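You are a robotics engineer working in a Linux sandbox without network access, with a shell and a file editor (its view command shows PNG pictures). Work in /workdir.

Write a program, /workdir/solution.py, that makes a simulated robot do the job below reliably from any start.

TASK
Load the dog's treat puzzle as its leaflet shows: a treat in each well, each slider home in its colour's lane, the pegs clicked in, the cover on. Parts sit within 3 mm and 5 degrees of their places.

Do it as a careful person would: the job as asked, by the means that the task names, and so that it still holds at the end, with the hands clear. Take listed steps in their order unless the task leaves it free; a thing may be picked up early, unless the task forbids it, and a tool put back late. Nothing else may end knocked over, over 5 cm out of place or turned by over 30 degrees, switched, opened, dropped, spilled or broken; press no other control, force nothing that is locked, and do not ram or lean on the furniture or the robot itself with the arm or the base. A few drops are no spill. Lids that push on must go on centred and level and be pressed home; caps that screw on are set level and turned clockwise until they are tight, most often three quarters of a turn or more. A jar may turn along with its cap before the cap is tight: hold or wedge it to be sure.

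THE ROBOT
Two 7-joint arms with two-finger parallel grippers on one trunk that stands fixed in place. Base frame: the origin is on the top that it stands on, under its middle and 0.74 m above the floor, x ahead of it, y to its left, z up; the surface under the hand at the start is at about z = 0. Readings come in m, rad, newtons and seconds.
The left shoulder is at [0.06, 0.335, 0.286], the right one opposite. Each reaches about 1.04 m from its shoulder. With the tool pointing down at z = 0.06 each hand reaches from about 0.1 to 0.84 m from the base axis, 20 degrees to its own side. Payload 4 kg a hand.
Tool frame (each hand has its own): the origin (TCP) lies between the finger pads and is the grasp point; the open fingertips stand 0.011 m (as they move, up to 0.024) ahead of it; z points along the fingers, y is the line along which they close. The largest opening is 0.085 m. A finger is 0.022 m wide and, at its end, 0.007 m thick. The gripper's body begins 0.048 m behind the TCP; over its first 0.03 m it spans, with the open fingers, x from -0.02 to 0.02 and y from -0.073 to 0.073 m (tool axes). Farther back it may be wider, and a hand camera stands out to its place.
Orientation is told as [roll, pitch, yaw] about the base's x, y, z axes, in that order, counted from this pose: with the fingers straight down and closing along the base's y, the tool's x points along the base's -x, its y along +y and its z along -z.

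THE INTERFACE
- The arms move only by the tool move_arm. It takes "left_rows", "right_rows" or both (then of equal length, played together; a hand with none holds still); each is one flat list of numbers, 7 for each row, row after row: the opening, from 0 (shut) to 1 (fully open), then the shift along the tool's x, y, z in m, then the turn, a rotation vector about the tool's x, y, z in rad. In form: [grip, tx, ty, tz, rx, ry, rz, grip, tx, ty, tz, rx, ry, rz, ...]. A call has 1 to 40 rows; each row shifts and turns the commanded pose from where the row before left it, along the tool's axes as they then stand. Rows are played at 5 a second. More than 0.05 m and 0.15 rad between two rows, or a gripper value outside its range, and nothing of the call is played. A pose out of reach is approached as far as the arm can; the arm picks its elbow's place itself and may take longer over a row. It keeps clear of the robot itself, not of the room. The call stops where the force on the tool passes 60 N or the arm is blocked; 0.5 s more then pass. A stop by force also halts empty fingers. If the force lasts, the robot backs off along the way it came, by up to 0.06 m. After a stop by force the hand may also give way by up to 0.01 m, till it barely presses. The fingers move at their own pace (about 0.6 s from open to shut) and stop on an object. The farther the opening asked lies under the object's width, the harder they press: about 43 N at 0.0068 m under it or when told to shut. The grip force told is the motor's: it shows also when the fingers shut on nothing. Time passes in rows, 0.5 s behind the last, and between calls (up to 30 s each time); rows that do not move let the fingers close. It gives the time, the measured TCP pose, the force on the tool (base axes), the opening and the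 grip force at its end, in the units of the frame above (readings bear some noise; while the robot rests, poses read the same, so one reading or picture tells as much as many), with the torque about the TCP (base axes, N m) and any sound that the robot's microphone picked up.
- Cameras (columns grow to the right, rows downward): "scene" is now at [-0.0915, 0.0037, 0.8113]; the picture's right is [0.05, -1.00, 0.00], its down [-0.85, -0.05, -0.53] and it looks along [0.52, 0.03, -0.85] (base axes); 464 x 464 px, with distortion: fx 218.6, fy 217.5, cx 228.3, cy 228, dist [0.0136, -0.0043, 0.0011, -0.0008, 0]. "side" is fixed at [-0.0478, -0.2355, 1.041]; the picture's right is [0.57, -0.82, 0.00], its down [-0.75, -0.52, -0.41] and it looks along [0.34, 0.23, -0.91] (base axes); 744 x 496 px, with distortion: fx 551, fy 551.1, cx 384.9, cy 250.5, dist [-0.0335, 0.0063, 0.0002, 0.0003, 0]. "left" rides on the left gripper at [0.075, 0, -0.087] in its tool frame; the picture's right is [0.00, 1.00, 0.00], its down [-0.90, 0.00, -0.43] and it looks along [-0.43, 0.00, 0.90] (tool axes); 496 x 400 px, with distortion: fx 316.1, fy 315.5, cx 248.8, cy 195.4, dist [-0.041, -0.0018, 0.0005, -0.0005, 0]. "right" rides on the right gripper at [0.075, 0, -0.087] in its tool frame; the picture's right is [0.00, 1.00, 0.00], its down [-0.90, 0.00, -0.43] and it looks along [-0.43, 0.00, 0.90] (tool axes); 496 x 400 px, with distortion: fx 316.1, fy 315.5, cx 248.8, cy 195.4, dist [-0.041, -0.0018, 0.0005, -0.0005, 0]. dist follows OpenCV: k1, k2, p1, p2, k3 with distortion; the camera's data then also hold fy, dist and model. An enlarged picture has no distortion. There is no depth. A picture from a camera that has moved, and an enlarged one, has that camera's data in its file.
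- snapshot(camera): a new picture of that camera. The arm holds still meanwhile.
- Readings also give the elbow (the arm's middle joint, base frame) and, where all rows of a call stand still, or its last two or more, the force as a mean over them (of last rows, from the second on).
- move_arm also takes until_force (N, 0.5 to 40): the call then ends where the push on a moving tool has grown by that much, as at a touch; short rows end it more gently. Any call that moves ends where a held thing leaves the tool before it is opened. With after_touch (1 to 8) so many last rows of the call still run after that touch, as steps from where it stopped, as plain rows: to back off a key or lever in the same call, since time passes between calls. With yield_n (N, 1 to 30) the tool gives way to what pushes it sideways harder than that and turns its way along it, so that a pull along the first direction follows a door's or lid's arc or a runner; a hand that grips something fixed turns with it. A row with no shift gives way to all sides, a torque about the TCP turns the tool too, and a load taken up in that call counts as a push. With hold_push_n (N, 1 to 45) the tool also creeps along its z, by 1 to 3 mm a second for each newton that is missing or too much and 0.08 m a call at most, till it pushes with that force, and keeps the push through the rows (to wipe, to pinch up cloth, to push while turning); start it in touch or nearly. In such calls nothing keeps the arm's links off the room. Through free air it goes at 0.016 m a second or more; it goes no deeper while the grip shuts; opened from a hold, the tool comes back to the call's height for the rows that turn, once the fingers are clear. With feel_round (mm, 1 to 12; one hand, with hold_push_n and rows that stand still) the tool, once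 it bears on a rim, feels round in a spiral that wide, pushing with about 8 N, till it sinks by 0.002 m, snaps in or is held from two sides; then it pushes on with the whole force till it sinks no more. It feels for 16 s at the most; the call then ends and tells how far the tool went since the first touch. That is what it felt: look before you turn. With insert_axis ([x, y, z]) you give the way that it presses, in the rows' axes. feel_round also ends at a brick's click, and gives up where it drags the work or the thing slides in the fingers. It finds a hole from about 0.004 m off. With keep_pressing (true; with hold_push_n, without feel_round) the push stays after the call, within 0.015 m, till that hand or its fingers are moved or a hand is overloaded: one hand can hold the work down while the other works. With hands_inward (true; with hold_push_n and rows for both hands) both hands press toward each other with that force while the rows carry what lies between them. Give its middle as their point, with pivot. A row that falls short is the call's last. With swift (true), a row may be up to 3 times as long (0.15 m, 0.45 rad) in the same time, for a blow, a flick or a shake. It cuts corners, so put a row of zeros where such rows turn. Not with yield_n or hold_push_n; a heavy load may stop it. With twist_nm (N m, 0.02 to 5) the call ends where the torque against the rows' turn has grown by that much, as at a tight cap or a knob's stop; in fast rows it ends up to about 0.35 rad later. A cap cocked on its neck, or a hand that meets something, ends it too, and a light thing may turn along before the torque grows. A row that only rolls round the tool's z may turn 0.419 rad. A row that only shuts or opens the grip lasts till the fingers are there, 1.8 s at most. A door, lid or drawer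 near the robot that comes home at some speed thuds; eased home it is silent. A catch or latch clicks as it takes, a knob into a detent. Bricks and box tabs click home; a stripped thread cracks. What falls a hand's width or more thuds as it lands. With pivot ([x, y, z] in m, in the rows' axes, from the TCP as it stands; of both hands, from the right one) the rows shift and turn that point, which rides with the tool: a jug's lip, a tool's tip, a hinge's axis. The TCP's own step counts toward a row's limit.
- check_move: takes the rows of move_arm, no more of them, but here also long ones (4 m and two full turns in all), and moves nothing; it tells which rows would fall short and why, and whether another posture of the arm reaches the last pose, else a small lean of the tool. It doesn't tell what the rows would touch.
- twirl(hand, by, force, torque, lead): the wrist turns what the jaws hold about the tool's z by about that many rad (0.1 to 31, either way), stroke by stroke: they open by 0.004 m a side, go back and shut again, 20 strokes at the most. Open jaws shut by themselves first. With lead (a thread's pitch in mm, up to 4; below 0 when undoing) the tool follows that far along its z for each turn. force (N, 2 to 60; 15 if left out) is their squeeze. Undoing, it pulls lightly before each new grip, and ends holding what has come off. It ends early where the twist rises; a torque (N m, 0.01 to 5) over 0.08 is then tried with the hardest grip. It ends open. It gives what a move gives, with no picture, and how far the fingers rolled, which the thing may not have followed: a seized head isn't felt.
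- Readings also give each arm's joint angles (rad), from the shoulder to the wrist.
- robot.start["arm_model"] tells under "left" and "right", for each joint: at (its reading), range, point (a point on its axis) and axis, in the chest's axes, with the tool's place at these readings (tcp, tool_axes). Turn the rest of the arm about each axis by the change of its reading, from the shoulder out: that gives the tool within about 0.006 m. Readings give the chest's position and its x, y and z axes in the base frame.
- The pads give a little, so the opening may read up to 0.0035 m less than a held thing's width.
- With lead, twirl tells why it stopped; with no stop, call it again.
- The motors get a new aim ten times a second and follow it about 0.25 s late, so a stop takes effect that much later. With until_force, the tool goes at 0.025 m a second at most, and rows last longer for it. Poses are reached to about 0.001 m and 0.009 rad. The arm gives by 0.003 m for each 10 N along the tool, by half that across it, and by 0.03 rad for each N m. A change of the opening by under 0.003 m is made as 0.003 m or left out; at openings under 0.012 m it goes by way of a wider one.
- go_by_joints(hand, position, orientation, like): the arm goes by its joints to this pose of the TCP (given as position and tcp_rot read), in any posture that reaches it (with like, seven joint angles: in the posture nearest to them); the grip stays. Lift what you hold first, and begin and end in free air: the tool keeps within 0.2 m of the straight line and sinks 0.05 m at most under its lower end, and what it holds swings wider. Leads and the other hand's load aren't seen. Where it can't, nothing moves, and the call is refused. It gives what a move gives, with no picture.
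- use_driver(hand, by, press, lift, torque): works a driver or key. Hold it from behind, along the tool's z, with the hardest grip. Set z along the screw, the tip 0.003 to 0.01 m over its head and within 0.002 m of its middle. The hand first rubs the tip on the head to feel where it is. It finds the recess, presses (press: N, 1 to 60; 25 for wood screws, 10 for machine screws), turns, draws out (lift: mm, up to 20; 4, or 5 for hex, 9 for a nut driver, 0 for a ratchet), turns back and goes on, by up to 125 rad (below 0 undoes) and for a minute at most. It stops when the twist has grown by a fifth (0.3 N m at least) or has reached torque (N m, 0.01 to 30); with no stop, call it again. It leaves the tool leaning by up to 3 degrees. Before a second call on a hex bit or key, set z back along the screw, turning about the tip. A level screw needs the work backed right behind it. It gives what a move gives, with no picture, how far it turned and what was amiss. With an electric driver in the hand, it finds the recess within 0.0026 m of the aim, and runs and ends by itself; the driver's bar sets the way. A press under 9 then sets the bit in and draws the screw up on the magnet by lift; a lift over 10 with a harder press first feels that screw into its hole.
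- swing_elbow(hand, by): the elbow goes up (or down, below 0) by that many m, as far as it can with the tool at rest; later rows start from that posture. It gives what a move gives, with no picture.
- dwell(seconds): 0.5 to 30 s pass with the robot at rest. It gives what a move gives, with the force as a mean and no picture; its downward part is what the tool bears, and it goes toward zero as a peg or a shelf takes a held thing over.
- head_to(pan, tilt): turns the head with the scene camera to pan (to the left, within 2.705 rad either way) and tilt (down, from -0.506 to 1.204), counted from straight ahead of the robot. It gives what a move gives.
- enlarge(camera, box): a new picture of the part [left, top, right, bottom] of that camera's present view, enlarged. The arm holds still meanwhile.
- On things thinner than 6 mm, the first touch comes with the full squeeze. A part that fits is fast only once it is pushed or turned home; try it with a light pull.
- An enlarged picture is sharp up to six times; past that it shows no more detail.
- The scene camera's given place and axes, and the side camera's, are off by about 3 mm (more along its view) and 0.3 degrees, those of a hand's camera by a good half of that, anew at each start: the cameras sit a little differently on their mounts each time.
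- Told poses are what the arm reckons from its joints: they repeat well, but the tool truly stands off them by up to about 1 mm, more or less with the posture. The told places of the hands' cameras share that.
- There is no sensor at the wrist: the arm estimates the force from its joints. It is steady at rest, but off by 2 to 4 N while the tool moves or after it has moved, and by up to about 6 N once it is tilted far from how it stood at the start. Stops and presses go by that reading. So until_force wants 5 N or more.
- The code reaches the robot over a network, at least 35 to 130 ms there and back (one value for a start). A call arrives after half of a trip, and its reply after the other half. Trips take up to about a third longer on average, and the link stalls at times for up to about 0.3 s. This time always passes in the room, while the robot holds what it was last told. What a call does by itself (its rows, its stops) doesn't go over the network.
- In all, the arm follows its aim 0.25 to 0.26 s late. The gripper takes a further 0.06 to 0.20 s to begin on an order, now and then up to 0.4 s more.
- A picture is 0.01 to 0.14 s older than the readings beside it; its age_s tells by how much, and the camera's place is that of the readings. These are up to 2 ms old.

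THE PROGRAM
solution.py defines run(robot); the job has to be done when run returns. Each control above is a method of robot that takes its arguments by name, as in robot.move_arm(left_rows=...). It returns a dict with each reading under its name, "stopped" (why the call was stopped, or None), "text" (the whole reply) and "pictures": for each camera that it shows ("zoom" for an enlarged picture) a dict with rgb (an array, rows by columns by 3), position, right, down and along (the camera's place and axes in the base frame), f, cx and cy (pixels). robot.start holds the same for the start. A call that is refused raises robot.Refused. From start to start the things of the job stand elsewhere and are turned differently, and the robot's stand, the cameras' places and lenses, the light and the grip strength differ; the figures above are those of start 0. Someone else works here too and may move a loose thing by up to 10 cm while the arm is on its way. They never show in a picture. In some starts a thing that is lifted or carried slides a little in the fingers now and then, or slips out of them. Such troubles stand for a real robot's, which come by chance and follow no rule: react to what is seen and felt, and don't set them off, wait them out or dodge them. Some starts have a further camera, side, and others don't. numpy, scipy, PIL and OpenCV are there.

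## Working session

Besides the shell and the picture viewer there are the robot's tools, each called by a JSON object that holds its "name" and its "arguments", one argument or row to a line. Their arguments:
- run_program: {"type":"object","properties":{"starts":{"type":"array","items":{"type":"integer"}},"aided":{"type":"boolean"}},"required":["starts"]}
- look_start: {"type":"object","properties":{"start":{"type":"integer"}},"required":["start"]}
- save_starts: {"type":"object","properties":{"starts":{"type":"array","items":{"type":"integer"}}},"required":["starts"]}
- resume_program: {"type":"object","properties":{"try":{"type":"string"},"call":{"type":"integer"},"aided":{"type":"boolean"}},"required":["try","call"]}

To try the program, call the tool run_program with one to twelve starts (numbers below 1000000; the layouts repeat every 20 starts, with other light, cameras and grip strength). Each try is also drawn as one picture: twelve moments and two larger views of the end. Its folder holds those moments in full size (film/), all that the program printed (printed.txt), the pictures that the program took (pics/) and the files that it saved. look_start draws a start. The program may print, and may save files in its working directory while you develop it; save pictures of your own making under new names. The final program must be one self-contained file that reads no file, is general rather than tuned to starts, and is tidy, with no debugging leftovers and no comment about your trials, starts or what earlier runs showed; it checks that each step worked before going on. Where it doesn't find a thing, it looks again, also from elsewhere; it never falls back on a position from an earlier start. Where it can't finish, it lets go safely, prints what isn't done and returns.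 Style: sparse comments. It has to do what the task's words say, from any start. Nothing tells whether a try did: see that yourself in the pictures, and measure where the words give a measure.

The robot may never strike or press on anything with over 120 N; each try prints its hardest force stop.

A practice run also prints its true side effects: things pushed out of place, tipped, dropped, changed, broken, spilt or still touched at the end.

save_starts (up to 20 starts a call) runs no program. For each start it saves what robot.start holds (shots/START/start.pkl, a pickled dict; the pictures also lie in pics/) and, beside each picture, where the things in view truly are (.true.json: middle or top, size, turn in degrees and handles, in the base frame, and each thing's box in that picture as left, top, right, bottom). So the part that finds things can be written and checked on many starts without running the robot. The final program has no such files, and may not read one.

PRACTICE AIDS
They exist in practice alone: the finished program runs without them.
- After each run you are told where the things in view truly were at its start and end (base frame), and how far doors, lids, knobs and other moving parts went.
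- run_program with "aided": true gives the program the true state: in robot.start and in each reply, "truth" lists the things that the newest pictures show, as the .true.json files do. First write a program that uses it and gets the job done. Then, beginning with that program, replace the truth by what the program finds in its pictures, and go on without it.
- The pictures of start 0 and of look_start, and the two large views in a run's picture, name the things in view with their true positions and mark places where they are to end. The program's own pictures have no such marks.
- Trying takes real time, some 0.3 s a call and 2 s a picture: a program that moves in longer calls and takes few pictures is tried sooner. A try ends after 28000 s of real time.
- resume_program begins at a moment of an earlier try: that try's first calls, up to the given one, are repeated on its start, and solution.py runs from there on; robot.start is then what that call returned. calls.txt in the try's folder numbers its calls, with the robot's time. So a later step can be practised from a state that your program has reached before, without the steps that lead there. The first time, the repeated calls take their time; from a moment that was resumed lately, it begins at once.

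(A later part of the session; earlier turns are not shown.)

```bash
cd /workdir && sed -n 1400,1725p solution.py
```

```text
            views, doubtful = self.survey(x), []
            for on_puzzle, kind in itertools.product((False, True), kinds):
                parts = scene.candidates(views, kind, on_puzzle, 3 + attempt + self.setbacks // 2)
                parts += [Part(kind, part.pose) for part in known if part.kind is kind and on_puzzle]
                for part in filter(scene.lacks, parts):
                    with contextlib.suppress(Retry):
                        quality = self.inspect(part)
                        if quality < 0.68:
                            doubtful.append((quality, part))
                        elif scene.lacks(part):
                            scene.loose.append(part)
            for _, part in sorted(doubtful, key=lambda fit: -fit[0]):
                if scene.lacks(part):
                    scene.loose.append(part)
            if not any(map(scene.missing, kinds)):
                return


# ---------------------------------------------------------------- the job

SETBACKS_IN_A_ROW = 8
DRAG_LAG = 0.8
AIMS = [(0, 0), (0, 0), (1, 0), (-1, 0), (2, 0), (-2, 0), (0, 1), (0, -1), (1, 1), (-1, -1), (1, -1), (-1, 1), (3, 0), (-3, 0)]
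SKEWS = sorted(itertools.product((0, 10, -10, 20, -20), (0, 2.5, -2.5)), key=lambda skew: abs(skew[0]) + 5 * abs(skew[1]))


class Job(Bench):
    def pick(self, part, grasp):
        kind, (_, arm, grip, tool, opening, joints) = part.kind, grasp
        self.use(arm, opening)
        target = part.pose @ tool
        self.travel(arm, shift(*35 * way_out(target)) @ target, joints)
        view = self.scene.mask(arm.look(origin(part.pose), kind.radius + 20))
        pose, quality = refit_part(kind, [view], part.pose, (3, 3, 0.3, 0, 0, 4), reaches=(5, 3, 2, 1))
        if quality < 0.5 or norm(origin(pose - part.pose)) > 6:
            raise Retry(f'the {kind.name} is not where it was')
        target = pose @ tool
        arm.line(shift(*18 * way_out(target)) @ target)
        if arm.line(target, 25, until_force=12)['stopped'] and norm(origin(arm.pose - target)) > 2:
            raise Retry(f'the hand met something beside the {kind.name}')
        arm.reach(target, 20, 1)
        arm.grip(0)
        if abs(arm.width + 1 - grip.width) > 3:
            arm.grip(opening)
            raise Retry(f'the {kind.name} is not gripped well')
        self.hold = Hold(arm, part, shift(*origin(inv(arm.pose) @ target) * [1, 0, 1]) @ inv(grip.tool))
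        self.scene.loose.remove(part)
        arm.line(shift(z=12) @ arm.pose, 30)
        arm.line(shift(z=25) @ arm.pose)
        self.measure_hold()

    def measure_hold(self):
        self.check_hold()
        hold, kind = self.hold, self.hold.kind
        view = hold.arm.look(origin(hold.place()), kind.radius + 12)
        pose, quality = fit_held(kind, view, hold.arm.pose, hold.gripped)
        if quality < 0.35:
            raise Retry(f'the {kind.name} is not seen well in the hand')
        hold.pose = pose

    def tool_for(self, goal):
        """The tool pose that brings the held part to the goal."""
        return goal @ inv(self.hold.pose)

    def choose(self, goals, prices):
        """The best of the goals for the held part."""
        arm = self.hold.arm
        costs, joints = self.space().rate(arm, self.tool_for(goals), self.hold.width + 1, RELEASE)
        costs += prices + np.abs(joints - arm.joints).max(1) / 150 + self.scatter(len(goals))
        if np.isinf(costs).all():
            raise Retry(f'the {self.hold.kind.name} cannot be set down there as it is held')
        return goals[costs.argmin()]

    def release(self):
        hold, self.hold = self.hold, None
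        hold.part.pose = hold.place()
        self.scene.loose.append(hold.part)
        hold.arm.grip(hold.width + 1 + RELEASE)
        hold.arm.line(shift(*35 * way_out(hold.arm.pose)) @ hold.arm.pose, 50)

    def put_down(self, goal):
        arm = self.hold.arm
        self.travel(arm, shift(z=30) @ self.tool_for(goal))
        arm.line(shift(z=12) @ self.tool_for(goal))
        arm.line(self.tool_for(goal), 15, until_force=8)
        self.check_hold()
        self.release()

    def put_aside(self):
        poses, prices = set_downs(self.hold.kind, self.hold.pose)
        spots = np.reshape(free_spots(self.scene, self.hold.part), (-1, 1, 3))
        prices = np.arange(len(spots))[:, None] / 5 + prices
        self.put_down(self.choose((frame(origin=spots) @ poses).reshape(-1, 4, 4), prices.ravel()))

    def grasps(self, part):
        """In a tight spot the fingers come down off centre or askew, and right the part as they close."""
        space = self.space(part)
        for twist, aside in SKEWS:
            skew = shift(y=aside) @ turn('z', twist)
            grasps = find_grasps(space, part.kind, part.pose, scatter=self.scatter, step=5, skew=skew)
            if grasps:
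                break
        return grasps

    def fetch(self, part, place):
        """Picks the part up so that it can go to the place, by way of a free spot if need be."""
        for attempt in range(4):
            space, grasps, entry = self.space(part), self.grasps(part), entries(place, self.scene.puzzle)
            cost, direct, _ = best_carry(space, [grasp for grasp in grasps if grasp.grip.final], lambda _: entry)
            staged = None
            if grasps and cost > grasps[0].cost + 4 and (attempt == 0 or direct is None):
                _, staged, stage = plan_stage(self.scene, space, part, grasps, entry, cost - 1)
            if staged:
                self.pick(part, staged)
                self.put_down(stage)
                self.inspect(part)
            elif direct:
                return self.pick(part, direct)
            elif not self.make_room(part):
                break
        raise Retry(f'no way to take the {part.kind.name} is found')

    def make_room(self, part):
        """Moves a close neighbour to a free spot."""
        for other in sorted(self.scene.loose, key=lambda other: norm(origin(other.pose - part.pose)))[1:]:
            if norm(origin(other.pose - part.pose)) < 90 and self.grasps(other):
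                self.pick(other, self.grasps(other)[0])
                self.put_aside()
                self.inspect(other)
                self.inspect(part)
                return True
        return False

    def aim(self, entry):
        """The tool pose that brings the held part to the entry, by fresh pictures of both."""
        self.measure_hold()
        self.refit_puzzle(self.hold.arm)
        return self.tool_for(self.scene.puzzle @ entry)

    def put_in(self, place):
        """Lowers the held part into the puzzle, aiming a little aside if it meets a rim, and lets go of it."""
        arm, part = self.hold.arm, self.hold.part
        entry = inv(self.scene.puzzle) @ self.choose(*entries(place, self.scene.puzzle))
        clear = shift(z=max(PUZZLE_TOP + 3 - apply(entry, part.kind.points)[:, 2].min(), 3))
        self.travel(arm, shift(z=22) @ clear @ self.tool_for(self.scene.puzzle @ entry))
        target = self.aim(entry)
        for along, across in AIMS[:8] if part.kind in SLIDERS else AIMS:
            arm.reach(clear @ target, 40, 2)
            if part.kind in SLIDERS:
                target = self.aim(entry @ shift(0.8 * across) @ turn('z', along))
            else:
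                closing = arm.pose[:3, 1]
                target = shift(*1.5 * along * np.cross(closing, UP) + 0.8 * across * closing) @ self.aim(entry)
            arm.reach(clear @ target, 20)
            arm.line(target, 10, until_force={TREAT: 7, PEG: 9}.get(part.kind, 13))
            self.check_hold()
            if arm.pose[2, 3] < target[2, 3] + 4:
                self.release()
                part.pose, part.place = self.scene.puzzle @ shift(*place.nearest(origin(entry))), place
                return
        arm.line(clear @ target, 40)
        self.put_aside()
        raise Retry(f'the {part.kind.name} does not go in')

    def reach_to_poke(self, part, start, end, spins):
        """Brings shut fingertips to start, in a posture that also serves for end (both in the puzzle's frame)."""
        def tools(point):
            return self.scene.puzzle @ shift(*point) @ spins @ DOWN @ shift(z=-fingertip(0))

        space, best = self.space(part), (np.inf,)
        for arm in self.arms:
            (costs, joints), (onward, _) = (space.rate(arm, tools(point), 0) for point in (start, end))
            costs += onward + tilt(spins) + np.abs(joints - arm.joints).max(1) / 60 + 3 * (arm.pose[2, 3] > 250)
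            if costs.min() < best[0]:
                best = costs.min(), arm, costs.argmin()
        if len(best) == 1:
            raise Retry(f'no hand reaches the {part.kind.name}')
        _, arm, k = best
        self.use(arm, 0)
        self.travel(arm, shift(z=35) @ tools(start)[k])
        self.refit_puzzle(arm)
        if arm.line(tools(start)[k], 25, until_force=10)['stopped'] and part.kind in SLIDERS:
            raise Retry(f'the hand met something at the {part.kind.name}')
        return arm, tools(end)[k]

    def slide_home(self, part):
        behind, at = [0, -20, 0.5], self.scene.in_puzzle(origin(part.pose))
        roll, pitch, yaw = grid((0, 8, -8, 15, -15), (0, 12, -12), (90, -90)).T
        arm, end = self.reach_to_poke(part, part.place.nearest(at) + behind - 5 * ALONG, part.place.home + behind + 2 * ALONG,
                                      turn('z', yaw) @ turn('y', pitch) @ turn('x', roll))
        arm.line(end, 25, until_force=25)
        arm.line(shift(*-5 * self.scene.puzzle[:3, 1]) @ arm.pose, 25)
        arm.line(shift(z=35) @ arm.pose)

    def press_home(self, part):
        """Presses harder each time, and lets up in between so that a cocked peg rights itself. True once it snaps."""
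        top = self.scene.in_puzzle(origin(part.pose))[2] + part.kind.top
        x, y, z = part.place.home
        arm, end = self.reach_to_poke(part, (x, y, top + 4), (x, y, z + part.kind.top), SPINS[::2])
        snaps = arm.snaps
        # Under load the hand strays away from its shoulder, so it presses a little towards it.
        way = (arm.shoulder - origin(end)) * [1, 1, 0] / 2800 - UP
        for force in (15, 22, 22, 30, 37, 44):
            arm.line(shift(z=-2) @ end, 10, until_force=8)
            arm.play(np.zeros((10, 6)), hold_push_n=force, insert_axis=(way @ arm.pose[:3, :3] / norm(way)).tolist())
            proud = arm.pose[2, 3] - end[2, 3]
            arm.line(shift(z=proud + 5) @ end, 20)
            if arm.snaps > snaps or part.kind is COVER and proud < 1.5 or proud > 9:
                break
        arm.line(shift(z=40) @ arm.pose)
        return arm.snaps > snaps

    def centre(self, part):
        """Feels for the treat's top, and drags it to the middle of its well or off its rim. True if it lies flat."""
        off = (self.scene.in_puzzle(origin(part.pose)) - part.place.home) * [1, 1, 0]
        top = part.place.home + part.kind.top * UP
        arm, end = self.reach_to_poke(part, top + off / 2 + 14 * UP, top + off / 2, SPINS[::2])
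        arm.line(shift(z=-2) @ end, 10, until_force=7)
        if arm.pose[2, 3] > end[2, 3] + 2.5:
            off += self.random.choice(ring(3, 0))
        if norm(off) > 1.2:
            step = -(1 + DRAG_LAG / norm(off)) * off @ (inv(arm.pose) @ self.scene.puzzle)[:3, :3].T / 4000
            arm.play([np.zeros(6)] * 3 + [(*step, 0, 0, 0)] * 4, hold_push_n=7)
        flat = arm.pose[2, 3] < end[2, 3] + 2.5
        arm.line(shift(z=40) @ arm.pose)
        return flat

    def fill(self, place):
        scene = self.scene
        parts = [part for part in scene.loose if part.kind is place.kind and part.place in (place, None)]
        if not parts:
            raise Retry(f'no {place.kind.name} is found')
        part = next((part for part in parts if part.place), None)
        if part is None:
            parts = list(filter(scene.on_puzzle, parts)) or parts
            part = min(parts, key=lambda part: min((grasp.cost for grasp in self.grasps(part)), default=np.inf))
            if place in LOCKED_BY and not scene.on_puzzle(part):
                self.confirm(LOCKED_BY[place])
            self.fetch(part, place)
            self.put_in(place)
            self.inspect(part)
        if not self.seat(part, place):
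            raise Retry(f'the {place.kind.name} does not sit right')
        scene.tick_off(part)

    def confirm(self, place):
        """Looks at a filled place again, and brings its part back if that has left home."""
        part = self.scene.reopen(place)
        if self.sits(part, place, 2.5):
            self.scene.tick_off(part)
        else:
            self.fill(place)

    def sits(self, part, place, within):
        part.pose = self.scene.puzzle @ shift(*place.home)
        self.inspect(part)
        off = norm(self.scene.in_puzzle(origin(part.pose)) - place.home)
        return part.place is place and off < within and tilt(part.pose) < 5

    def seat(self, part, place):
        """Brings a part home over its last stretch, and tells whether it is seen or heard to be there."""
        flat = True
        for within in {TREAT: (1.3, 1.6, 1.9, 2.4), PEG: (1.5, 1.5, 1.5)}.get(part.kind, (1.9, 1.9, 2.5)):
            if part.place is not place:
                return False
            if part.kind is TREAT:
                flat = self.centre(part)
            elif part.kind in SLIDERS:
                self.slide_home(part)
            elif self.press_home(part):
                return True
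            if self.sits(part, place, within) and flat:
                return True
        return False

    def back_off(self):
        for arm in self.arms:
            if arm.pose[2, 3] < 110:
                arm.line(shift(z=45) @ arm.pose, 40)
        with contextlib.suppress(Retry):
            self.check_hold()

    def complete(self):
        """Fills the places in the leaflet's order; after a setback it takes stock anew."""
        with contextlib.suppress(Retry):
            self.wake()
        furthest = 0
        while self.setbacks < SETBACKS_IN_A_ROW:
            try:
                if self.hold:
                    self.survey()
                    self.put_aside()
                self.take_stock()
                for count, place in enumerate(PLACES, 1):
                    if place not in self.scene.filled:
                        self.fill(place)
                    if count > furthest:
                        furthest, self.setbacks = count, 0
                return
            except Exception as setback:
                print(f'Setback: {setback}')
                self.setbacks += 1
                self.back_off()

    def leave(self):
        if self.hold:
            with contextlib.suppress(Retry, self.robot.Refused):
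                self.put_aside()
        if self.hold:
            arm = self.hold.arm
            arm.line(shift(z=-arm.pose[2, 3]) @ arm.pose, 25, until_force=8)
            self.release()
        for arm in sorted(self.arms, key=lambda arm: -arm.pose[2, 3]):
            with contextlib.suppress(Retry, self.robot.Refused):
                self.park(arm)


def run(robot):
    job = Job(robot)
    job.complete()
    job.leave()
    undone = [place.name for place in PLACES if place not in job.scene.filled]
    print('Not done: ' + ', '.join(undone) if undone else 'The puzzle is loaded.')
```

```bash
cd /workdir && cp solution.py sol_v030.py && rm -rf src_ctx8 && cp -r src src_ctx8 && cat rep.sh
```

```text
#!/bin/bash
# rep.sh RUN : the notable lines of each try
for d in runs/$1*; do echo == $d; grep -E "$2down True|felt|pressed (32|45)|SETBACK|CRASH|thud|EVENT go|EVENT move_arm stopped.*(block|60|left the)" $d/notes.txt | sed 's/stopped in row.*got//; s/it found no way.*//; s/; the commanded pose is now the measured one//' | cut -c1-170 | head -${3:-40}; done
```

{"name": "run_program", "arguments": {
  "starts": [116,117,118,119,120,121,122,123,124,129]
}}

```text
start 116: the program ran to its end; ended at 1072 s after 619 calls; force stops 0; side effects: none; picture: runs/030_start116/film.png
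truly, at the start (base frame, m): treat puzzle middle [0.301, -0.045, 0.019], turned 178.0 degrees; round dog treat middle [0.363, 0.333, 0.018], turned 147.0 degrees; round dog treat middle [0.476, 0.273, 0.018], turned 79.0 degrees; round dog treat middle [0.467, 0.133, 0.013], turned 154.0 degrees; round dog treat middle [0.368, 0.212, 0.018], turned -27.0 degrees; red slider middle [0.303, -0.331, 0.025], turned -166.0 degrees; yellow slider middle [0.399, -0.274, 0.025], turned 73.0 degrees; blue slider middle [0.365, -0.427, 0.022], turned 110.0 degrees; round cover middle [0.249, -0.249, 0.035], turned 4.0 degrees; locking peg middle [0.289, 0.255, 0.021], turned 75.0 degrees; locking peg middle [0.365, 0.169, 0.021], turned 150.0 degrees; locking peg middle [0.251, 0.157, 0.021], turned -83.0 degrees; oil lamp leaflet middle [0.619, -0.3, 0.133], turned -90.0 degrees; treat puzzle leaflet middle [0.619, 0.2, 0.133], turned -90.0 degrees; treat board middle [0.357, 0.24, 0.012], turned -102.0 degrees; slider board middle [0.323, -0.303, 0.005], turned -90.0 degrees
truly, at the end (base frame, m): treat puzzle middle [0.301, -0.045, 0.019], turned 178.0 degrees; round dog treat middle [0.331, -0.09, 0.015], turned 32.0 degrees; round dog treat middle [0.394, -0.091, 0.015], turned 118.0 degrees; round dog treat middle [0.204, -0.087, 0.015], turned -179.0 degrees; round dog treat middle [0.269, -0.088, 0.015], turned 11.0 degrees; red slider middle [0.393, -0.093, 0.041], turned 178.0 degrees; yellow slider middle [0.331, -0.09, 0.041], turned 178.0 degrees; blue slider middle [0.269, -0.089, 0.041], turned 179.0 degrees; round cover middle [0.203, -0.085, 0.051], turned -30.0 degrees; locking peg middle [0.394, -0.049, 0.036], turned -126.0 degrees; locking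 peg middle [0.271, -0.045, 0.037], turned -12.0 degrees; locking peg middle [0.332, -0.047, 0.036], turned -165.0 degrees; slider board middle [0.323, -0.303, 0.005], turned -90.0 degrees; treat board middle [0.357, 0.24, 0.012], turned -102.0 degrees; oil lamp leaflet middle [0.619, -0.3, 0.133], turned -90.0 degrees; treat puzzle leaflet middle [0.619, 0.2, 0.133], turned -90.0 degrees
The puzzle is loaded.

start 117: the program ran to its end; ended at 1120 s after 670 calls; force stops 0; side effects: none; picture: runs/030_start117/film.png
truly, at the start (base frame, m): treat puzzle middle [0.28, -0.001, 0.019], turned -31.0 degrees; round dog treat middle [0.187, 0.331, 0.018], turned -98.0 degrees; round dog treat middle [0.262, 0.388, 0.018], turned 29.0 degrees; round dog treat middle [0.426, 0.399, 0.011], turned -59.0 degrees; round dog treat middle [0.396, 0.319, 0.018], turned 160.0 degrees; red slider middle [0.27, -0.379, 0.025], turned -17.0 degrees; yellow slider middle [0.428, -0.366, 0.022], turned -150.0 degrees; blue slider middle [0.162, -0.339, 0.022], turned 36.0 degrees; round cover middle [0.43, -0.25, 0.031], turned 153.0 degrees; locking peg middle [0.194, 0.387, 0.021], turned -155.0 degrees; locking peg middle [0.213, 0.245, 0.021], turned 175.0 degrees; locking peg middle [0.318, 0.317, 0.021], turned -101.0 degrees; treat puzzle leaflet middle [0.561, 0.25, 0.133], turned -89.0 degrees; treat board middle [0.288, 0.319, 0.012], turned -93.0 degrees; oil lamp leaflet middle [0.569, -0.25, 0.133], turned -90.0 degrees; slider board middle [0.295, -0.275, 0.005], turned -90.0 degrees
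truly, at the end (base frame, m): treat puzzle middle [0.28, 0.0, 0.019], turned -31.0 degrees; round dog treat middle [0.277, 0.053, 0.015], turned 164.0 degrees; round dog treat middle [0.33, 0.021, 0.015], turned -106.0 degrees; round dog treat middle [0.385, -0.013, 0.015], turned -133.0 degrees; round dog treat middle [0.224, 0.084, 0.015], turned 137.0 degrees; red slider middle [0.224, 0.085, 0.041], turned -31.0 degrees; yellow slider middle [0.276, 0.053, 0.041], turned 149.0 degrees; blue slider middle [0.33, 0.022, 0.041], turned -31.0 degrees; round cover middle [0.385, -0.013, 0.051], turned -133.0 degrees; locking peg middle [0.254, 0.016, 0.036], turned 74.0 degrees; locking peg middle [0.201, 0.048, 0.036], turned -6.0 degrees; locking peg middle [0.307, -0.016, 0.036], turned -112.0 degrees; treat board middle [0.288, 0.319, 0.012], turned -93.0 degrees; slider board middle [0.295, -0.275, 0.005], turned -90.0 degrees; oil lamp leaflet middle [0.569, -0.25, 0.133], turned -90.0 degrees; treat puzzle leaflet middle [0.561, 0.25, 0.133], turned -89.0 degrees
The puzzle is loaded.

start 118: the program ran to its end; ended at 1227 s after 667 calls; force stops 0; side effects: none; picture: runs/030_start118/film.png
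truly, at the start (base frame, m): treat puzzle middle [0.269, 0.0, 0.019], turned -99.0 degrees; round dog treat middle [0.207, 0.317, 0.018], turned -90.0 degrees; round dog treat middle [0.425, 0.265, 0.013], turned -87.0 degrees; round dog treat middle [0.389, 0.365, 0.018], turned 75.0 degrees; round dog treat middle [0.172, 0.218, 0.018], turned 23.0 degrees; red slider middle [0.387, -0.392, 0.023], turned 174.0 degrees; yellow slider middle [0.24, -0.384, 0.025], turned 153.0 degrees; blue slider middle [0.365, -0.207, 0.025], turned -33.0 degrees; round cover middle [0.37, -0.291, 0.035], turned -88.0 degrees; locking peg middle [0.312, 0.191, 0.021], turned 50.0 degrees; locking peg middle [0.234, 0.188, 0.021], turned -41.0 degrees; locking peg middle [0.291, 0.382, 0.021], turned -129.0 degrees; treat puzzle leaflet middle [0.554, 0.24, 0.133], turned -93.0 degrees; treat board middle [0.29, 0.287, 0.012], turned -90.0 degrees; oil lamp leaflet middle [0.569, -0.25, 0.133], turned -90.0 degrees; slider board middle [0.282, -0.276, 0.005], turned -88.0 degrees
truly, at the end (base frame, m): treat puzzle middle [0.271, -0.001, 0.019], turned -99.0 degrees; round dog treat middle [0.308, -0.038, 0.015], turned -21.0 degrees; round dog treat middle [0.298, -0.103, 0.015], turned 124.0 degrees; round dog treat middle [0.318, 0.023, 0.015], turned -38.0 degrees; round dog treat middle [0.327, 0.085, 0.015], turned -5.0 degrees; red slider middle [0.329, 0.084, 0.041], turned -99.0 degrees; yellow slider middle [0.319, 0.023, 0.041], turned 81.0 degrees; blue slider middle [0.31, -0.039, 0.041], turned -99.0 degrees; round cover middle [0.298, -0.102, 0.051], turned -27.0 degrees; locking peg middle [0.266, -0.031, 0.036], turned -127.0 degrees; locking peg middle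 [0.286, 0.091, 0.036], turned -35.0 degrees; locking peg middle [0.276, 0.03, 0.036], turned 89.0 degrees; slider board middle [0.282, -0.276, 0.005], turned -88.0 degrees; treat board middle [0.29, 0.287, 0.012], turned -90.0 degrees; oil lamp leaflet middle [0.569, -0.25, 0.133], turned -90.0 degrees; treat puzzle leaflet middle [0.554, 0.24, 0.133], turned -93.0 degrees
The puzzle is loaded.

start 119: the program ran to its end; ended at 1426 s after 824 calls; force stops 0; side effects: none; picture: runs/030_start119/film.png
truly, at the start (base frame, m): treat puzzle middle [0.313, 0.055, 0.019], turned -89.0 degrees; round dog treat middle [0.249, 0.363, 0.018], turned -67.0 degrees; round dog treat middle [0.306, 0.26, 0.018], turned 40.0 degrees; round dog treat middle [0.343, 0.379, 0.018], turned -118.0 degrees; round dog treat middle [0.284, 0.42, 0.018], turned -8.0 degrees; red slider middle [0.272, -0.256, 0.025], turned -2.0 degrees; yellow slider middle [0.367, -0.193, 0.025], turned -94.0 degrees; blue slider middle [0.391, -0.298, 0.025], turned -150.0 degrees; round cover middle [0.274, -0.359, 0.032], turned -99.0 degrees; locking peg middle [0.17, 0.209, 0.011], turned -117.0 degrees; locking peg middle [0.178, 0.424, 0.011], turned 156.0 degrees; locking peg middle [0.4, 0.448, 0.013], turned 47.0 degrees; treat puzzle leaflet middle [0.56, 0.286, 0.133], turned -92.0 degrees; treat board middle [0.312, 0.331, 0.012], turned -94.0 degrees; oil lamp leaflet middle [0.569, -0.2, 0.133], turned -90.0 degrees; slider board middle [0.308, -0.239, 0.005], turned -94.0 degrees
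truly, at the end (base frame, m): treat puzzle middle [0.314, 0.055, 0.019], turned -90.0 degrees; round dog treat middle [0.358, 0.025, 0.015], turned -10.0 degrees; round dog treat middle [0.357, 0.149, 0.015], turned 136.0 degrees; round dog treat middle [0.357, 0.086, 0.015], turned 163.0 degrees; round dog treat middle [0.358, -0.04, 0.015], turned 15.0 degrees; red slider middle [0.358, 0.149, 0.041], turned 90.0 degrees; yellow slider middle [0.358, 0.086, 0.041], turned -90.0 degrees; blue slider middle [0.359, 0.025, 0.041], turned -90.0 degrees; round cover middle [0.358, -0.04, 0.051], turned 85.0 degrees; locking peg middle [0.315, 0.087, 0.036], turned 38.0 degrees; locking peg middle [0.315, 0.025, 0.036], turned 106.0 degrees; locking peg middle [0.314, 0.148, 0.036], turned -120.0 degrees; treat board middle [0.312, 0.33, 0.012], turned -94.0 degrees; slider board middle [0.308, -0.239, 0.005], turned -94.0 degrees; treat puzzle leaflet middle [0.56, 0.286, 0.133], turned -92.0 degrees; oil lamp leaflet middle [0.569, -0.2, 0.133], turned -90.0 degrees
Setback: the peg does not sit right
The puzzle is loaded.

start 120: the program ran to its end; ended at 1722 s after 900 calls; force stops 0; side effects: none; picture: runs/030_start120/film.png
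truly, at the start (base frame, m): treat puzzle middle [0.255, -0.007, 0.019], turned -173.0 degrees; round dog treat middle [0.165, 0.202, 0.011], turned 143.0 degrees; round dog treat middle [0.208, 0.397, 0.008], turned 21.0 degrees; round dog treat middle [0.367, 0.163, 0.013], turned 6.0 degrees; round dog treat middle [0.284, 0.385, 0.018], turned 30.0 degrees; red slider middle [0.278, -0.35, 0.025], turned 2.0 degrees; yellow slider middle [0.282, -0.239, 0.025], turned 84.0 degrees; blue slider middle [0.167, -0.283, 0.023], turned -4.0 degrees; round cover middle [0.407, -0.369, 0.031], turned 86.0 degrees; locking peg middle [0.251, 0.181, 0.021], turned 168.0 degrees; locking peg middle [0.292, 0.296, 0.021], turned -8.0 degrees; locking peg middle [0.413, 0.358, 0.019], turned 29.0 degrees; oil lamp leaflet middle [0.569, -0.25, 0.133], turned -90.0 degrees; treat puzzle leaflet middle [0.554, 0.256, 0.133], turned -90.0 degrees; slider board middle [0.3, -0.251, 0.005], turned -96.0 degrees; treat board middle [0.292, 0.282, 0.012], turned -85.0 degrees
truly, at the end (base frame, m): treat puzzle middle [0.256, -0.008, 0.019], turned -174.0 degrees; round dog treat middle [0.292, -0.048, 0.015], turned 105.0 degrees; round dog treat middle [0.165, -0.061, 0.015], turned 82.0 degrees; round dog treat middle [0.229, -0.054, 0.015], turned 156.0 degrees; round dog treat middle [0.353, -0.04, 0.015], turned -72.0 degrees; red slider middle [0.353, -0.042, 0.041], turned 6.0 degrees; yellow slider middle [0.291, -0.048, 0.041], turned -174.0 degrees; blue slider middle [0.229, -0.055, 0.041], turned 6.0 degrees; round cover middle [0.165, -0.062, 0.051], turned 117.0 degrees; locking peg middle [0.286, -0.005, 0.036], turned -125.0 degrees; locking peg middle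 [0.348, 0.002, 0.036], turned -83.0 degrees; locking peg middle [0.225, -0.012, 0.036], turned -81.0 degrees; treat board middle [0.293, 0.279, 0.012], turned -84.0 degrees; slider board middle [0.3, -0.251, 0.005], turned -96.0 degrees; treat puzzle leaflet middle [0.554, 0.256, 0.133], turned -90.0 degrees; oil lamp leaflet middle [0.569, -0.25, 0.133], turned -90.0 degrees
Setback: the treat is not where it was
Setback: the treat is not gripped well
The puzzle is loaded.

start 121: the program ran to its end; ended at 1288 s after 706 calls; force stops 0; side effects: none; picture: runs/030_start121/film.png
truly, at the start (base frame, m): treat puzzle middle [0.302, -0.048, 0.019], turned 33.0 degrees; round dog treat middle [0.302, 0.156, 0.018], turned -12.0 degrees; round dog treat middle [0.479, 0.183, 0.011], turned -12.0 degrees; round dog treat middle [0.212, 0.164, 0.008], turned 13.0 degrees; round dog treat middle [0.451, 0.33, 0.018], turned -37.0 degrees; red slider middle [0.408, -0.412, 0.025], turned 58.0 degrees; yellow slider middle [0.214, -0.443, 0.021], turned -2.0 degrees; blue slider middle [0.232, -0.315, 0.025], turned 102.0 degrees; round cover middle [0.33, -0.314, 0.035], turned -57.0 degrees; locking peg middle [0.383, 0.351, 0.011], turned 103.0 degrees; locking peg middle [0.332, 0.213, 0.021], turned -170.0 degrees; locking peg middle [0.437, 0.19, 0.021], turned -28.0 degrees; treat puzzle leaflet middle [0.616, 0.183, 0.133], turned -89.0 degrees; treat board middle [0.345, 0.225, 0.012], turned -90.0 degrees; oil lamp leaflet middle [0.619, -0.3, 0.133], turned -90.0 degrees; slider board middle [0.335, -0.348, 0.005], turned -79.0 degrees
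truly, at the end (base frame, m): treat puzzle middle [0.301, -0.047, 0.019], turned 33.0 degrees; round dog treat middle [0.2, -0.062, 0.015], turned -1.0 degrees; round dog treat middle [0.359, 0.042, 0.015], turned -17.0 degrees; round dog treat middle [0.305, 0.005, 0.015], turned -114.0 degrees; round dog treat middle [0.252, -0.028, 0.015], turned -104.0 degrees; red slider middle [0.199, -0.061, 0.041], turned 33.0 degrees; yellow slider middle [0.252, -0.027, 0.041], turned 33.0 degrees; blue slider middle [0.303, 0.007, 0.041], turned 33.0 degrees; round cover middle [0.358, 0.041, 0.051], turned 35.0 degrees; locking peg middle [0.275, -0.064, 0.036], turned 22.0 degrees; locking peg middle [0.223, -0.097, 0.036], turned -65.0 degrees; locking peg middle [0.327, -0.03, 0.037], turned -137.0 degrees; slider board middle [0.335, -0.348, 0.005], turned -79.0 degrees; treat board middle [0.345, 0.223, 0.012], turned -90.0 degrees; oil lamp leaflet middle [0.619, -0.3, 0.133], turned -90.0 degrees
The puzzle is loaded.

start 122: the program ran to its end; ended at 1119 s after 662 calls; force stops 0; side effects: none; picture: runs/030_start122/film.png
truly, at the start (base frame, m): treat puzzle middle [0.315, -0.15, 0.019], turned -90.0 degrees; round dog treat middle [0.366, 0.128, 0.018], turned -152.0 degrees; round dog treat middle [0.228, 0.196, 0.018], turned 75.0 degrees; round dog treat middle [0.166, 0.074, 0.018], turned 37.0 degrees; round dog treat middle [0.349, 0.217, 0.018], turned 108.0 degrees; red slider middle [0.383, -0.526, 0.025], turned 39.0 degrees; yellow slider middle [0.303, -0.355, 0.025], turned -76.0 degrees; blue slider middle [0.22, -0.503, 0.025], turned -64.0 degrees; round cover middle [0.361, -0.443, 0.035], turned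 -111.0 degrees; locking peg middle [0.331, 0.08, 0.021], turned 100.0 degrees; locking peg middle [0.245, 0.057, 0.021], turned 52.0 degrees; locking peg middle [0.183, 0.025, 0.019], turned -37.0 degrees; oil lamp leaflet middle [0.569, -0.4, 0.133], turned -90.0 degrees; treat puzzle leaflet middle [0.541, 0.138, 0.133], turned -95.0 degrees; slider board middle [0.294, -0.461, 0.005], turned -79.0 degrees; treat board middle [0.255, 0.162, 0.012], turned -76.0 degrees
truly, at the end (base frame, m): treat puzzle middle [0.316, -0.15, 0.019], turned -90.0 degrees; round dog treat middle [0.36, -0.119, 0.015], turned 135.0 degrees; round dog treat middle [0.359, -0.246, 0.015], turned 66.0 degrees; round dog treat middle [0.36, -0.057, 0.015], turned -14.0 degrees; round dog treat middle [0.359, -0.181, 0.015], turned 166.0 degrees; red slider middle [0.361, -0.057, 0.041], turned 90.0 degrees; yellow slider middle [0.361, -0.119, 0.041], turned -90.0 degrees; blue slider middle [0.36, -0.181, 0.041], turned -90.0 degrees; round cover middle [0.359, -0.246, 0.051], turned -88.0 degrees; locking peg middle [0.317, -0.181, 0.036], turned -79.0 degrees; locking peg middle [0.317, -0.057, 0.036], turned -57.0 degrees; locking peg middle [0.317, -0.119, 0.036], turned 52.0 degrees; slider board middle [0.294, -0.461, 0.005], turned -79.0 degrees; oil lamp leaflet middle [0.569, -0.4, 0.133], turned -90.0 degrees; treat board middle [0.255, 0.162, 0.012], turned -76.0 degrees; treat puzzle leaflet middle [0.541, 0.138, 0.133], turned -95.0 degrees
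The puzzle is loaded.

start 123: the program ran to its end; ended at 1414 s after 775 calls; force stops 0; side effects: none; picture: runs/030_start123/film.png
truly, at the start (base frame, m): treat puzzle middle [0.318, 0.046, 0.019], turned 174.0 degrees; round dog treat middle [0.33, 0.416, 0.018], turned 12.0 degrees; round dog treat middle [0.21, 0.216, 0.013], turned 92.0 degrees; round dog treat middle [0.408, 0.202, 0.008], turned -75.0 degrees; round dog treat middle [0.247, 0.324, 0.018], turned -5.0 degrees; red slider middle [0.224, -0.254, 0.025], turned 86.0 degrees; yellow slider middle [0.359, -0.353, 0.023], turned 81.0 degrees; blue slider middle [0.458, -0.293, 0.021], turned 154.0 degrees; round cover middle [0.324, -0.152, 0.035], turned 174.0 degrees; locking peg middle [0.204, 0.383, 0.011], turned 158.0 degrees; locking peg middle [0.371, 0.188, 0.011], turned 139.0 degrees; locking peg middle [0.48, 0.298, 0.013], turned 46.0 degrees; treat puzzle leaflet middle [0.617, 0.305, 0.133], turned -90.0 degrees; oil lamp leaflet middle [0.619, -0.2, 0.133], turned -90.0 degrees; slider board middle [0.332, -0.229, 0.005], turned -102.0 degrees; treat board middle [0.345, 0.325, 0.012], turned -90.0 degrees
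truly, at the end (base frame, m): treat puzzle middle [0.318, 0.046, 0.019], turned 174.0 degrees; round dog treat middle [0.345, -0.001, 0.015], turned -55.0 degrees; round dog treat middle [0.282, 0.007, 0.015], turned -138.0 degrees; round dog treat middle [0.217, 0.012, 0.015], turned -117.0 degrees; round dog treat middle [0.405, -0.007, 0.015], turned 9.0 degrees; red slider middle [0.405, -0.008, 0.041], turned 173.0 degrees; yellow slider middle [0.343, -0.002, 0.041], turned 174.0 degrees; blue slider middle [0.282, 0.005, 0.041], turned 174.0 degrees; round cover middle [0.218, 0.013, 0.051], turned 177.0 degrees; locking peg middle [0.348, 0.042, 0.036], turned -63.0 degrees; locking peg middle [0.41, 0.035, 0.036], turned 40.0 degrees; locking peg middle [0.287, 0.049, 0.036], turned -180.0 degrees; treat board middle [0.345, 0.325, 0.012], turned -90.0 degrees; slider board middle [0.332, -0.229, 0.005], turned -102.0 degrees; treat puzzle leaflet middle [0.617, 0.305, 0.133], turned -90.0 degrees
Setback: stopped (left hand): the held thing left the tool; the commanded pose is now the measured one
The puzzle is loaded.

start 124: the program ran to its end; ended at 1494 s after 840 calls; force stops 0; side effects: none; picture: runs/030_start124/film.png
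truly, at the start (base frame, m): treat puzzle middle [0.272, 0.072, 0.019], turned 19.0 degrees; round dog treat middle [0.242, 0.37, 0.018], turned -84.0 degrees; round dog treat middle [0.188, 0.269, 0.018], turned -36.0 degrees; round dog treat middle [0.305, 0.446, 0.013], turned 11.0 degrees; round dog treat middle [0.304, 0.368, 0.018], turned -17.0 degrees; red slider middle [0.227, -0.284, 0.025], turned 164.0 degrees; yellow slider middle [0.323, -0.241, 0.025], turned 12.0 degrees; blue slider middle [0.233, -0.165, 0.025], turned -64.0 degrees; round cover middle [0.382, -0.098, 0.031], turned -16.0 degrees; locking peg middle [0.156, 0.404, 0.011], turned 165.0 degrees; locking peg middle [0.259, 0.232, 0.021], turned 165.0 degrees; locking peg middle [0.439, 0.349, 0.011], turned 19.0 degrees; treat puzzle leaflet middle [0.565, 0.303, 0.133], turned -88.0 degrees; treat board middle [0.295, 0.325, 0.012], turned -90.0 degrees; oil lamp leaflet middle [0.569, -0.2, 0.133], turned -90.0 degrees; slider board middle [0.308, -0.213, 0.005], turned -98.0 degrees
truly, at the end (base frame, m): treat puzzle middle [0.272, 0.072, 0.019], turned 19.0 degrees; round dog treat middle [0.228, 0.104, 0.015], turned -86.0 degrees; round dog treat middle [0.171, 0.082, 0.015], turned -121.0 degrees; round dog treat middle [0.35, 0.144, 0.015], turned -53.0 degrees; round dog treat middle [0.287, 0.123, 0.015], turned 20.0 degrees; red slider middle [0.17, 0.084, 0.041], turned -161.0 degrees; yellow slider middle [0.228, 0.104, 0.041], turned 19.0 degrees; blue slider middle [0.287, 0.124, 0.041], turned 19.0 degrees; round cover middle [0.35, 0.143, 0.051], turned -22.0 degrees; locking peg middle [0.242, 0.062, 0.036], turned 68.0 degrees; locking peg middle [0.184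, 0.042, 0.036], turned -115.0 degrees; locking peg middle [0.301, 0.082, 0.036], turned 164.0 degrees; treat board middle [0.295, 0.325, 0.012], turned -90.0 degrees; treat puzzle leaflet middle [0.565, 0.303, 0.133], turned -88.0 degrees; slider board middle [0.308, -0.213, 0.005], turned -98.0 degrees; oil lamp leaflet middle [0.569, -0.2, 0.133], turned -90.0 degrees
Setback: the treat slipped out
The puzzle is loaded.

start 129: the program ran to its end; ended at 1120 s after 627 calls; force stops 0; side effects: none; picture: runs/030_start129/film.png
truly, at the start (base frame, m): treat puzzle middle [0.314, 0.052, 0.019], turned -171.0 degrees; round dog treat middle [0.436, 0.426, 0.018], turned -94.0 degrees; round dog treat middle [0.331, 0.36, 0.018], turned -174.0 degrees; round dog treat middle [0.334, 0.434, 0.018], turned -61.0 degrees; round dog treat middle [0.402, 0.211, 0.013], turned -85.0 degrees; red slider middle [0.247, -0.227, 0.025], turned -42.0 degrees; yellow slider middle [0.255, -0.34, 0.022], turned -13.0 degrees; blue slider middle [0.443, -0.239, 0.024], turned -98.0 degrees; round cover middle [0.464, -0.159, 0.031], turned -111.0 degrees; locking peg middle [0.325, 0.272, 0.021], turned 8.0 degrees; locking peg middle [0.268, 0.27, 0.021], turned 92.0 degrees; locking peg middle [0.118, 0.42, 0.011], turned 169.0 degrees; treat puzzle leaflet middle [0.581, 0.315, 0.133], turned -90.0 degrees; treat board middle [0.336, 0.339, 0.012], turned -96.0 degrees; oil lamp leaflet middle [0.619, -0.2, 0.133], turned -90.0 degrees; slider board middle [0.319, -0.227, 0.005], turned -98.0 degrees
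truly, at the end (base frame, m): treat puzzle middle [0.315, 0.051, 0.019], turned -171.0 degrees; round dog treat middle [0.414, 0.023, 0.015], turned -149.0 degrees; round dog treat middle [0.227, -0.008, 0.015], turned 72.0 degrees; round dog treat middle [0.29, 0.002, 0.015], turned -152.0 degrees; round dog treat middle [0.353, 0.013, 0.015], turned -153.0 degrees; red slider middle [0.413, 0.022, 0.041], turned 9.0 degrees; yellow slider middle [0.352, 0.012, 0.041], turned 9.0 degrees; blue slider middle [0.291, 0.002, 0.041], turned 9.0 degrees; round cover middle [0.227, -0.008, 0.051], turned -80.0 degrees; locking peg middle [0.407, 0.065, 0.036], turned -75.0 degrees; locking peg middle [0.345, 0.055, 0.036], turned 170.0 degrees; locking peg middle [0.284, 0.045, 0.036], turned 80.0 degrees; treat board middle [0.336, 0.339, 0.012], turned -96.0 degrees; slider board middle [0.319, -0.227, 0.005], turned -98.0 degrees; treat puzzle leaflet middle [0.581, 0.315, 0.133], turned -90.0 degrees
The puzzle is loaded.
```

```bash
cd /workdir && ls runs/030_start116 && head -c 1500 runs/030_start116/calls.txt && cat runs/030_start116/printed.txt
```

```text
calls.txt
film
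film.png
pics
printed.txt
solution.py
1 1.2 s move_arm
2 2.5 s move_arm
3 6.2 s go_by_joints
4 8.2 s go_by_joints
5 11.4 s go_by_joints
6 13.8 s go_by_joints
7 13.9 s snapshot
8 17.1 s go_by_joints
9 17.1 s snapshot
10 20.9 s go_by_joints
11 21.8 s go_by_joints
12 21.9 s snapshot
13 24.9 s go_by_joints
14 24.9 s snapshot
15 27.2 s go_by_joints
16 27.2 s snapshot
17 34.4 s go_by_joints
18 34.5 s snapshot
19 39.8 s go_by_joints
20 39.8 s snapshot
21 45.1 s go_by_joints
22 45.1 s snapshot
23 50.4 s go_by_joints
24 50.5 s snapshot
25 63.9 s go_by_joints
26 66.9 s go_by_joints
27 66.9 s snapshot
28 72.1 s go_by_joints
29 72.2 s snapshot
30 77.5 s go_by_joints
31 77.5 s snapshot
32 82.8 s go_by_joints
33 82.8 s snapshot
34 88.0 s go_by_joints
35 88.0 s enlarge
36 92.0 s go_by_joints
37 92.1 s enlarge
38 98.0 s go_by_joints
39 98.1 s enlarge
40 101.1 s go_by_joints
41 101.2 s enlarge
42 103.8 s go_by_joints
43 103.9 s enlarge
44 111.1 s go_by_joints
45 111.1 s enlarge
46 113.3 s go_by_joints
47 113.3 s enlarge
48 116.9 s go_by_joints
49 116.9 s enlarge
50 123.6 s go_by_joints
51 123.7 s enlarge
52 126.9 s go_by_joints
53 127.0 s enlarge
54 129.1 s go_by_joints
55 129.1 s enlarge
56 134.7 s go_by_joints
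57 134.7 s enlarge
58 139.2 s go_by_joints
59 141.9 s go_by_joints
60 141.9 s enlarge
61 144.2 s go_by_joints
62 144.3 s enlarge
63 151.0 s go_by_joints
64 151.0 s enlarge
65 152.8 s go_by_joints
66 152.9 s enlarge
67 155.1 s go_by_joints
68 155.1 s enlarge
69 162.8 s go_by_joints
70 162.8 s enlarge
71 167.0 s go_by_jointThe puzzle is loaded.
```

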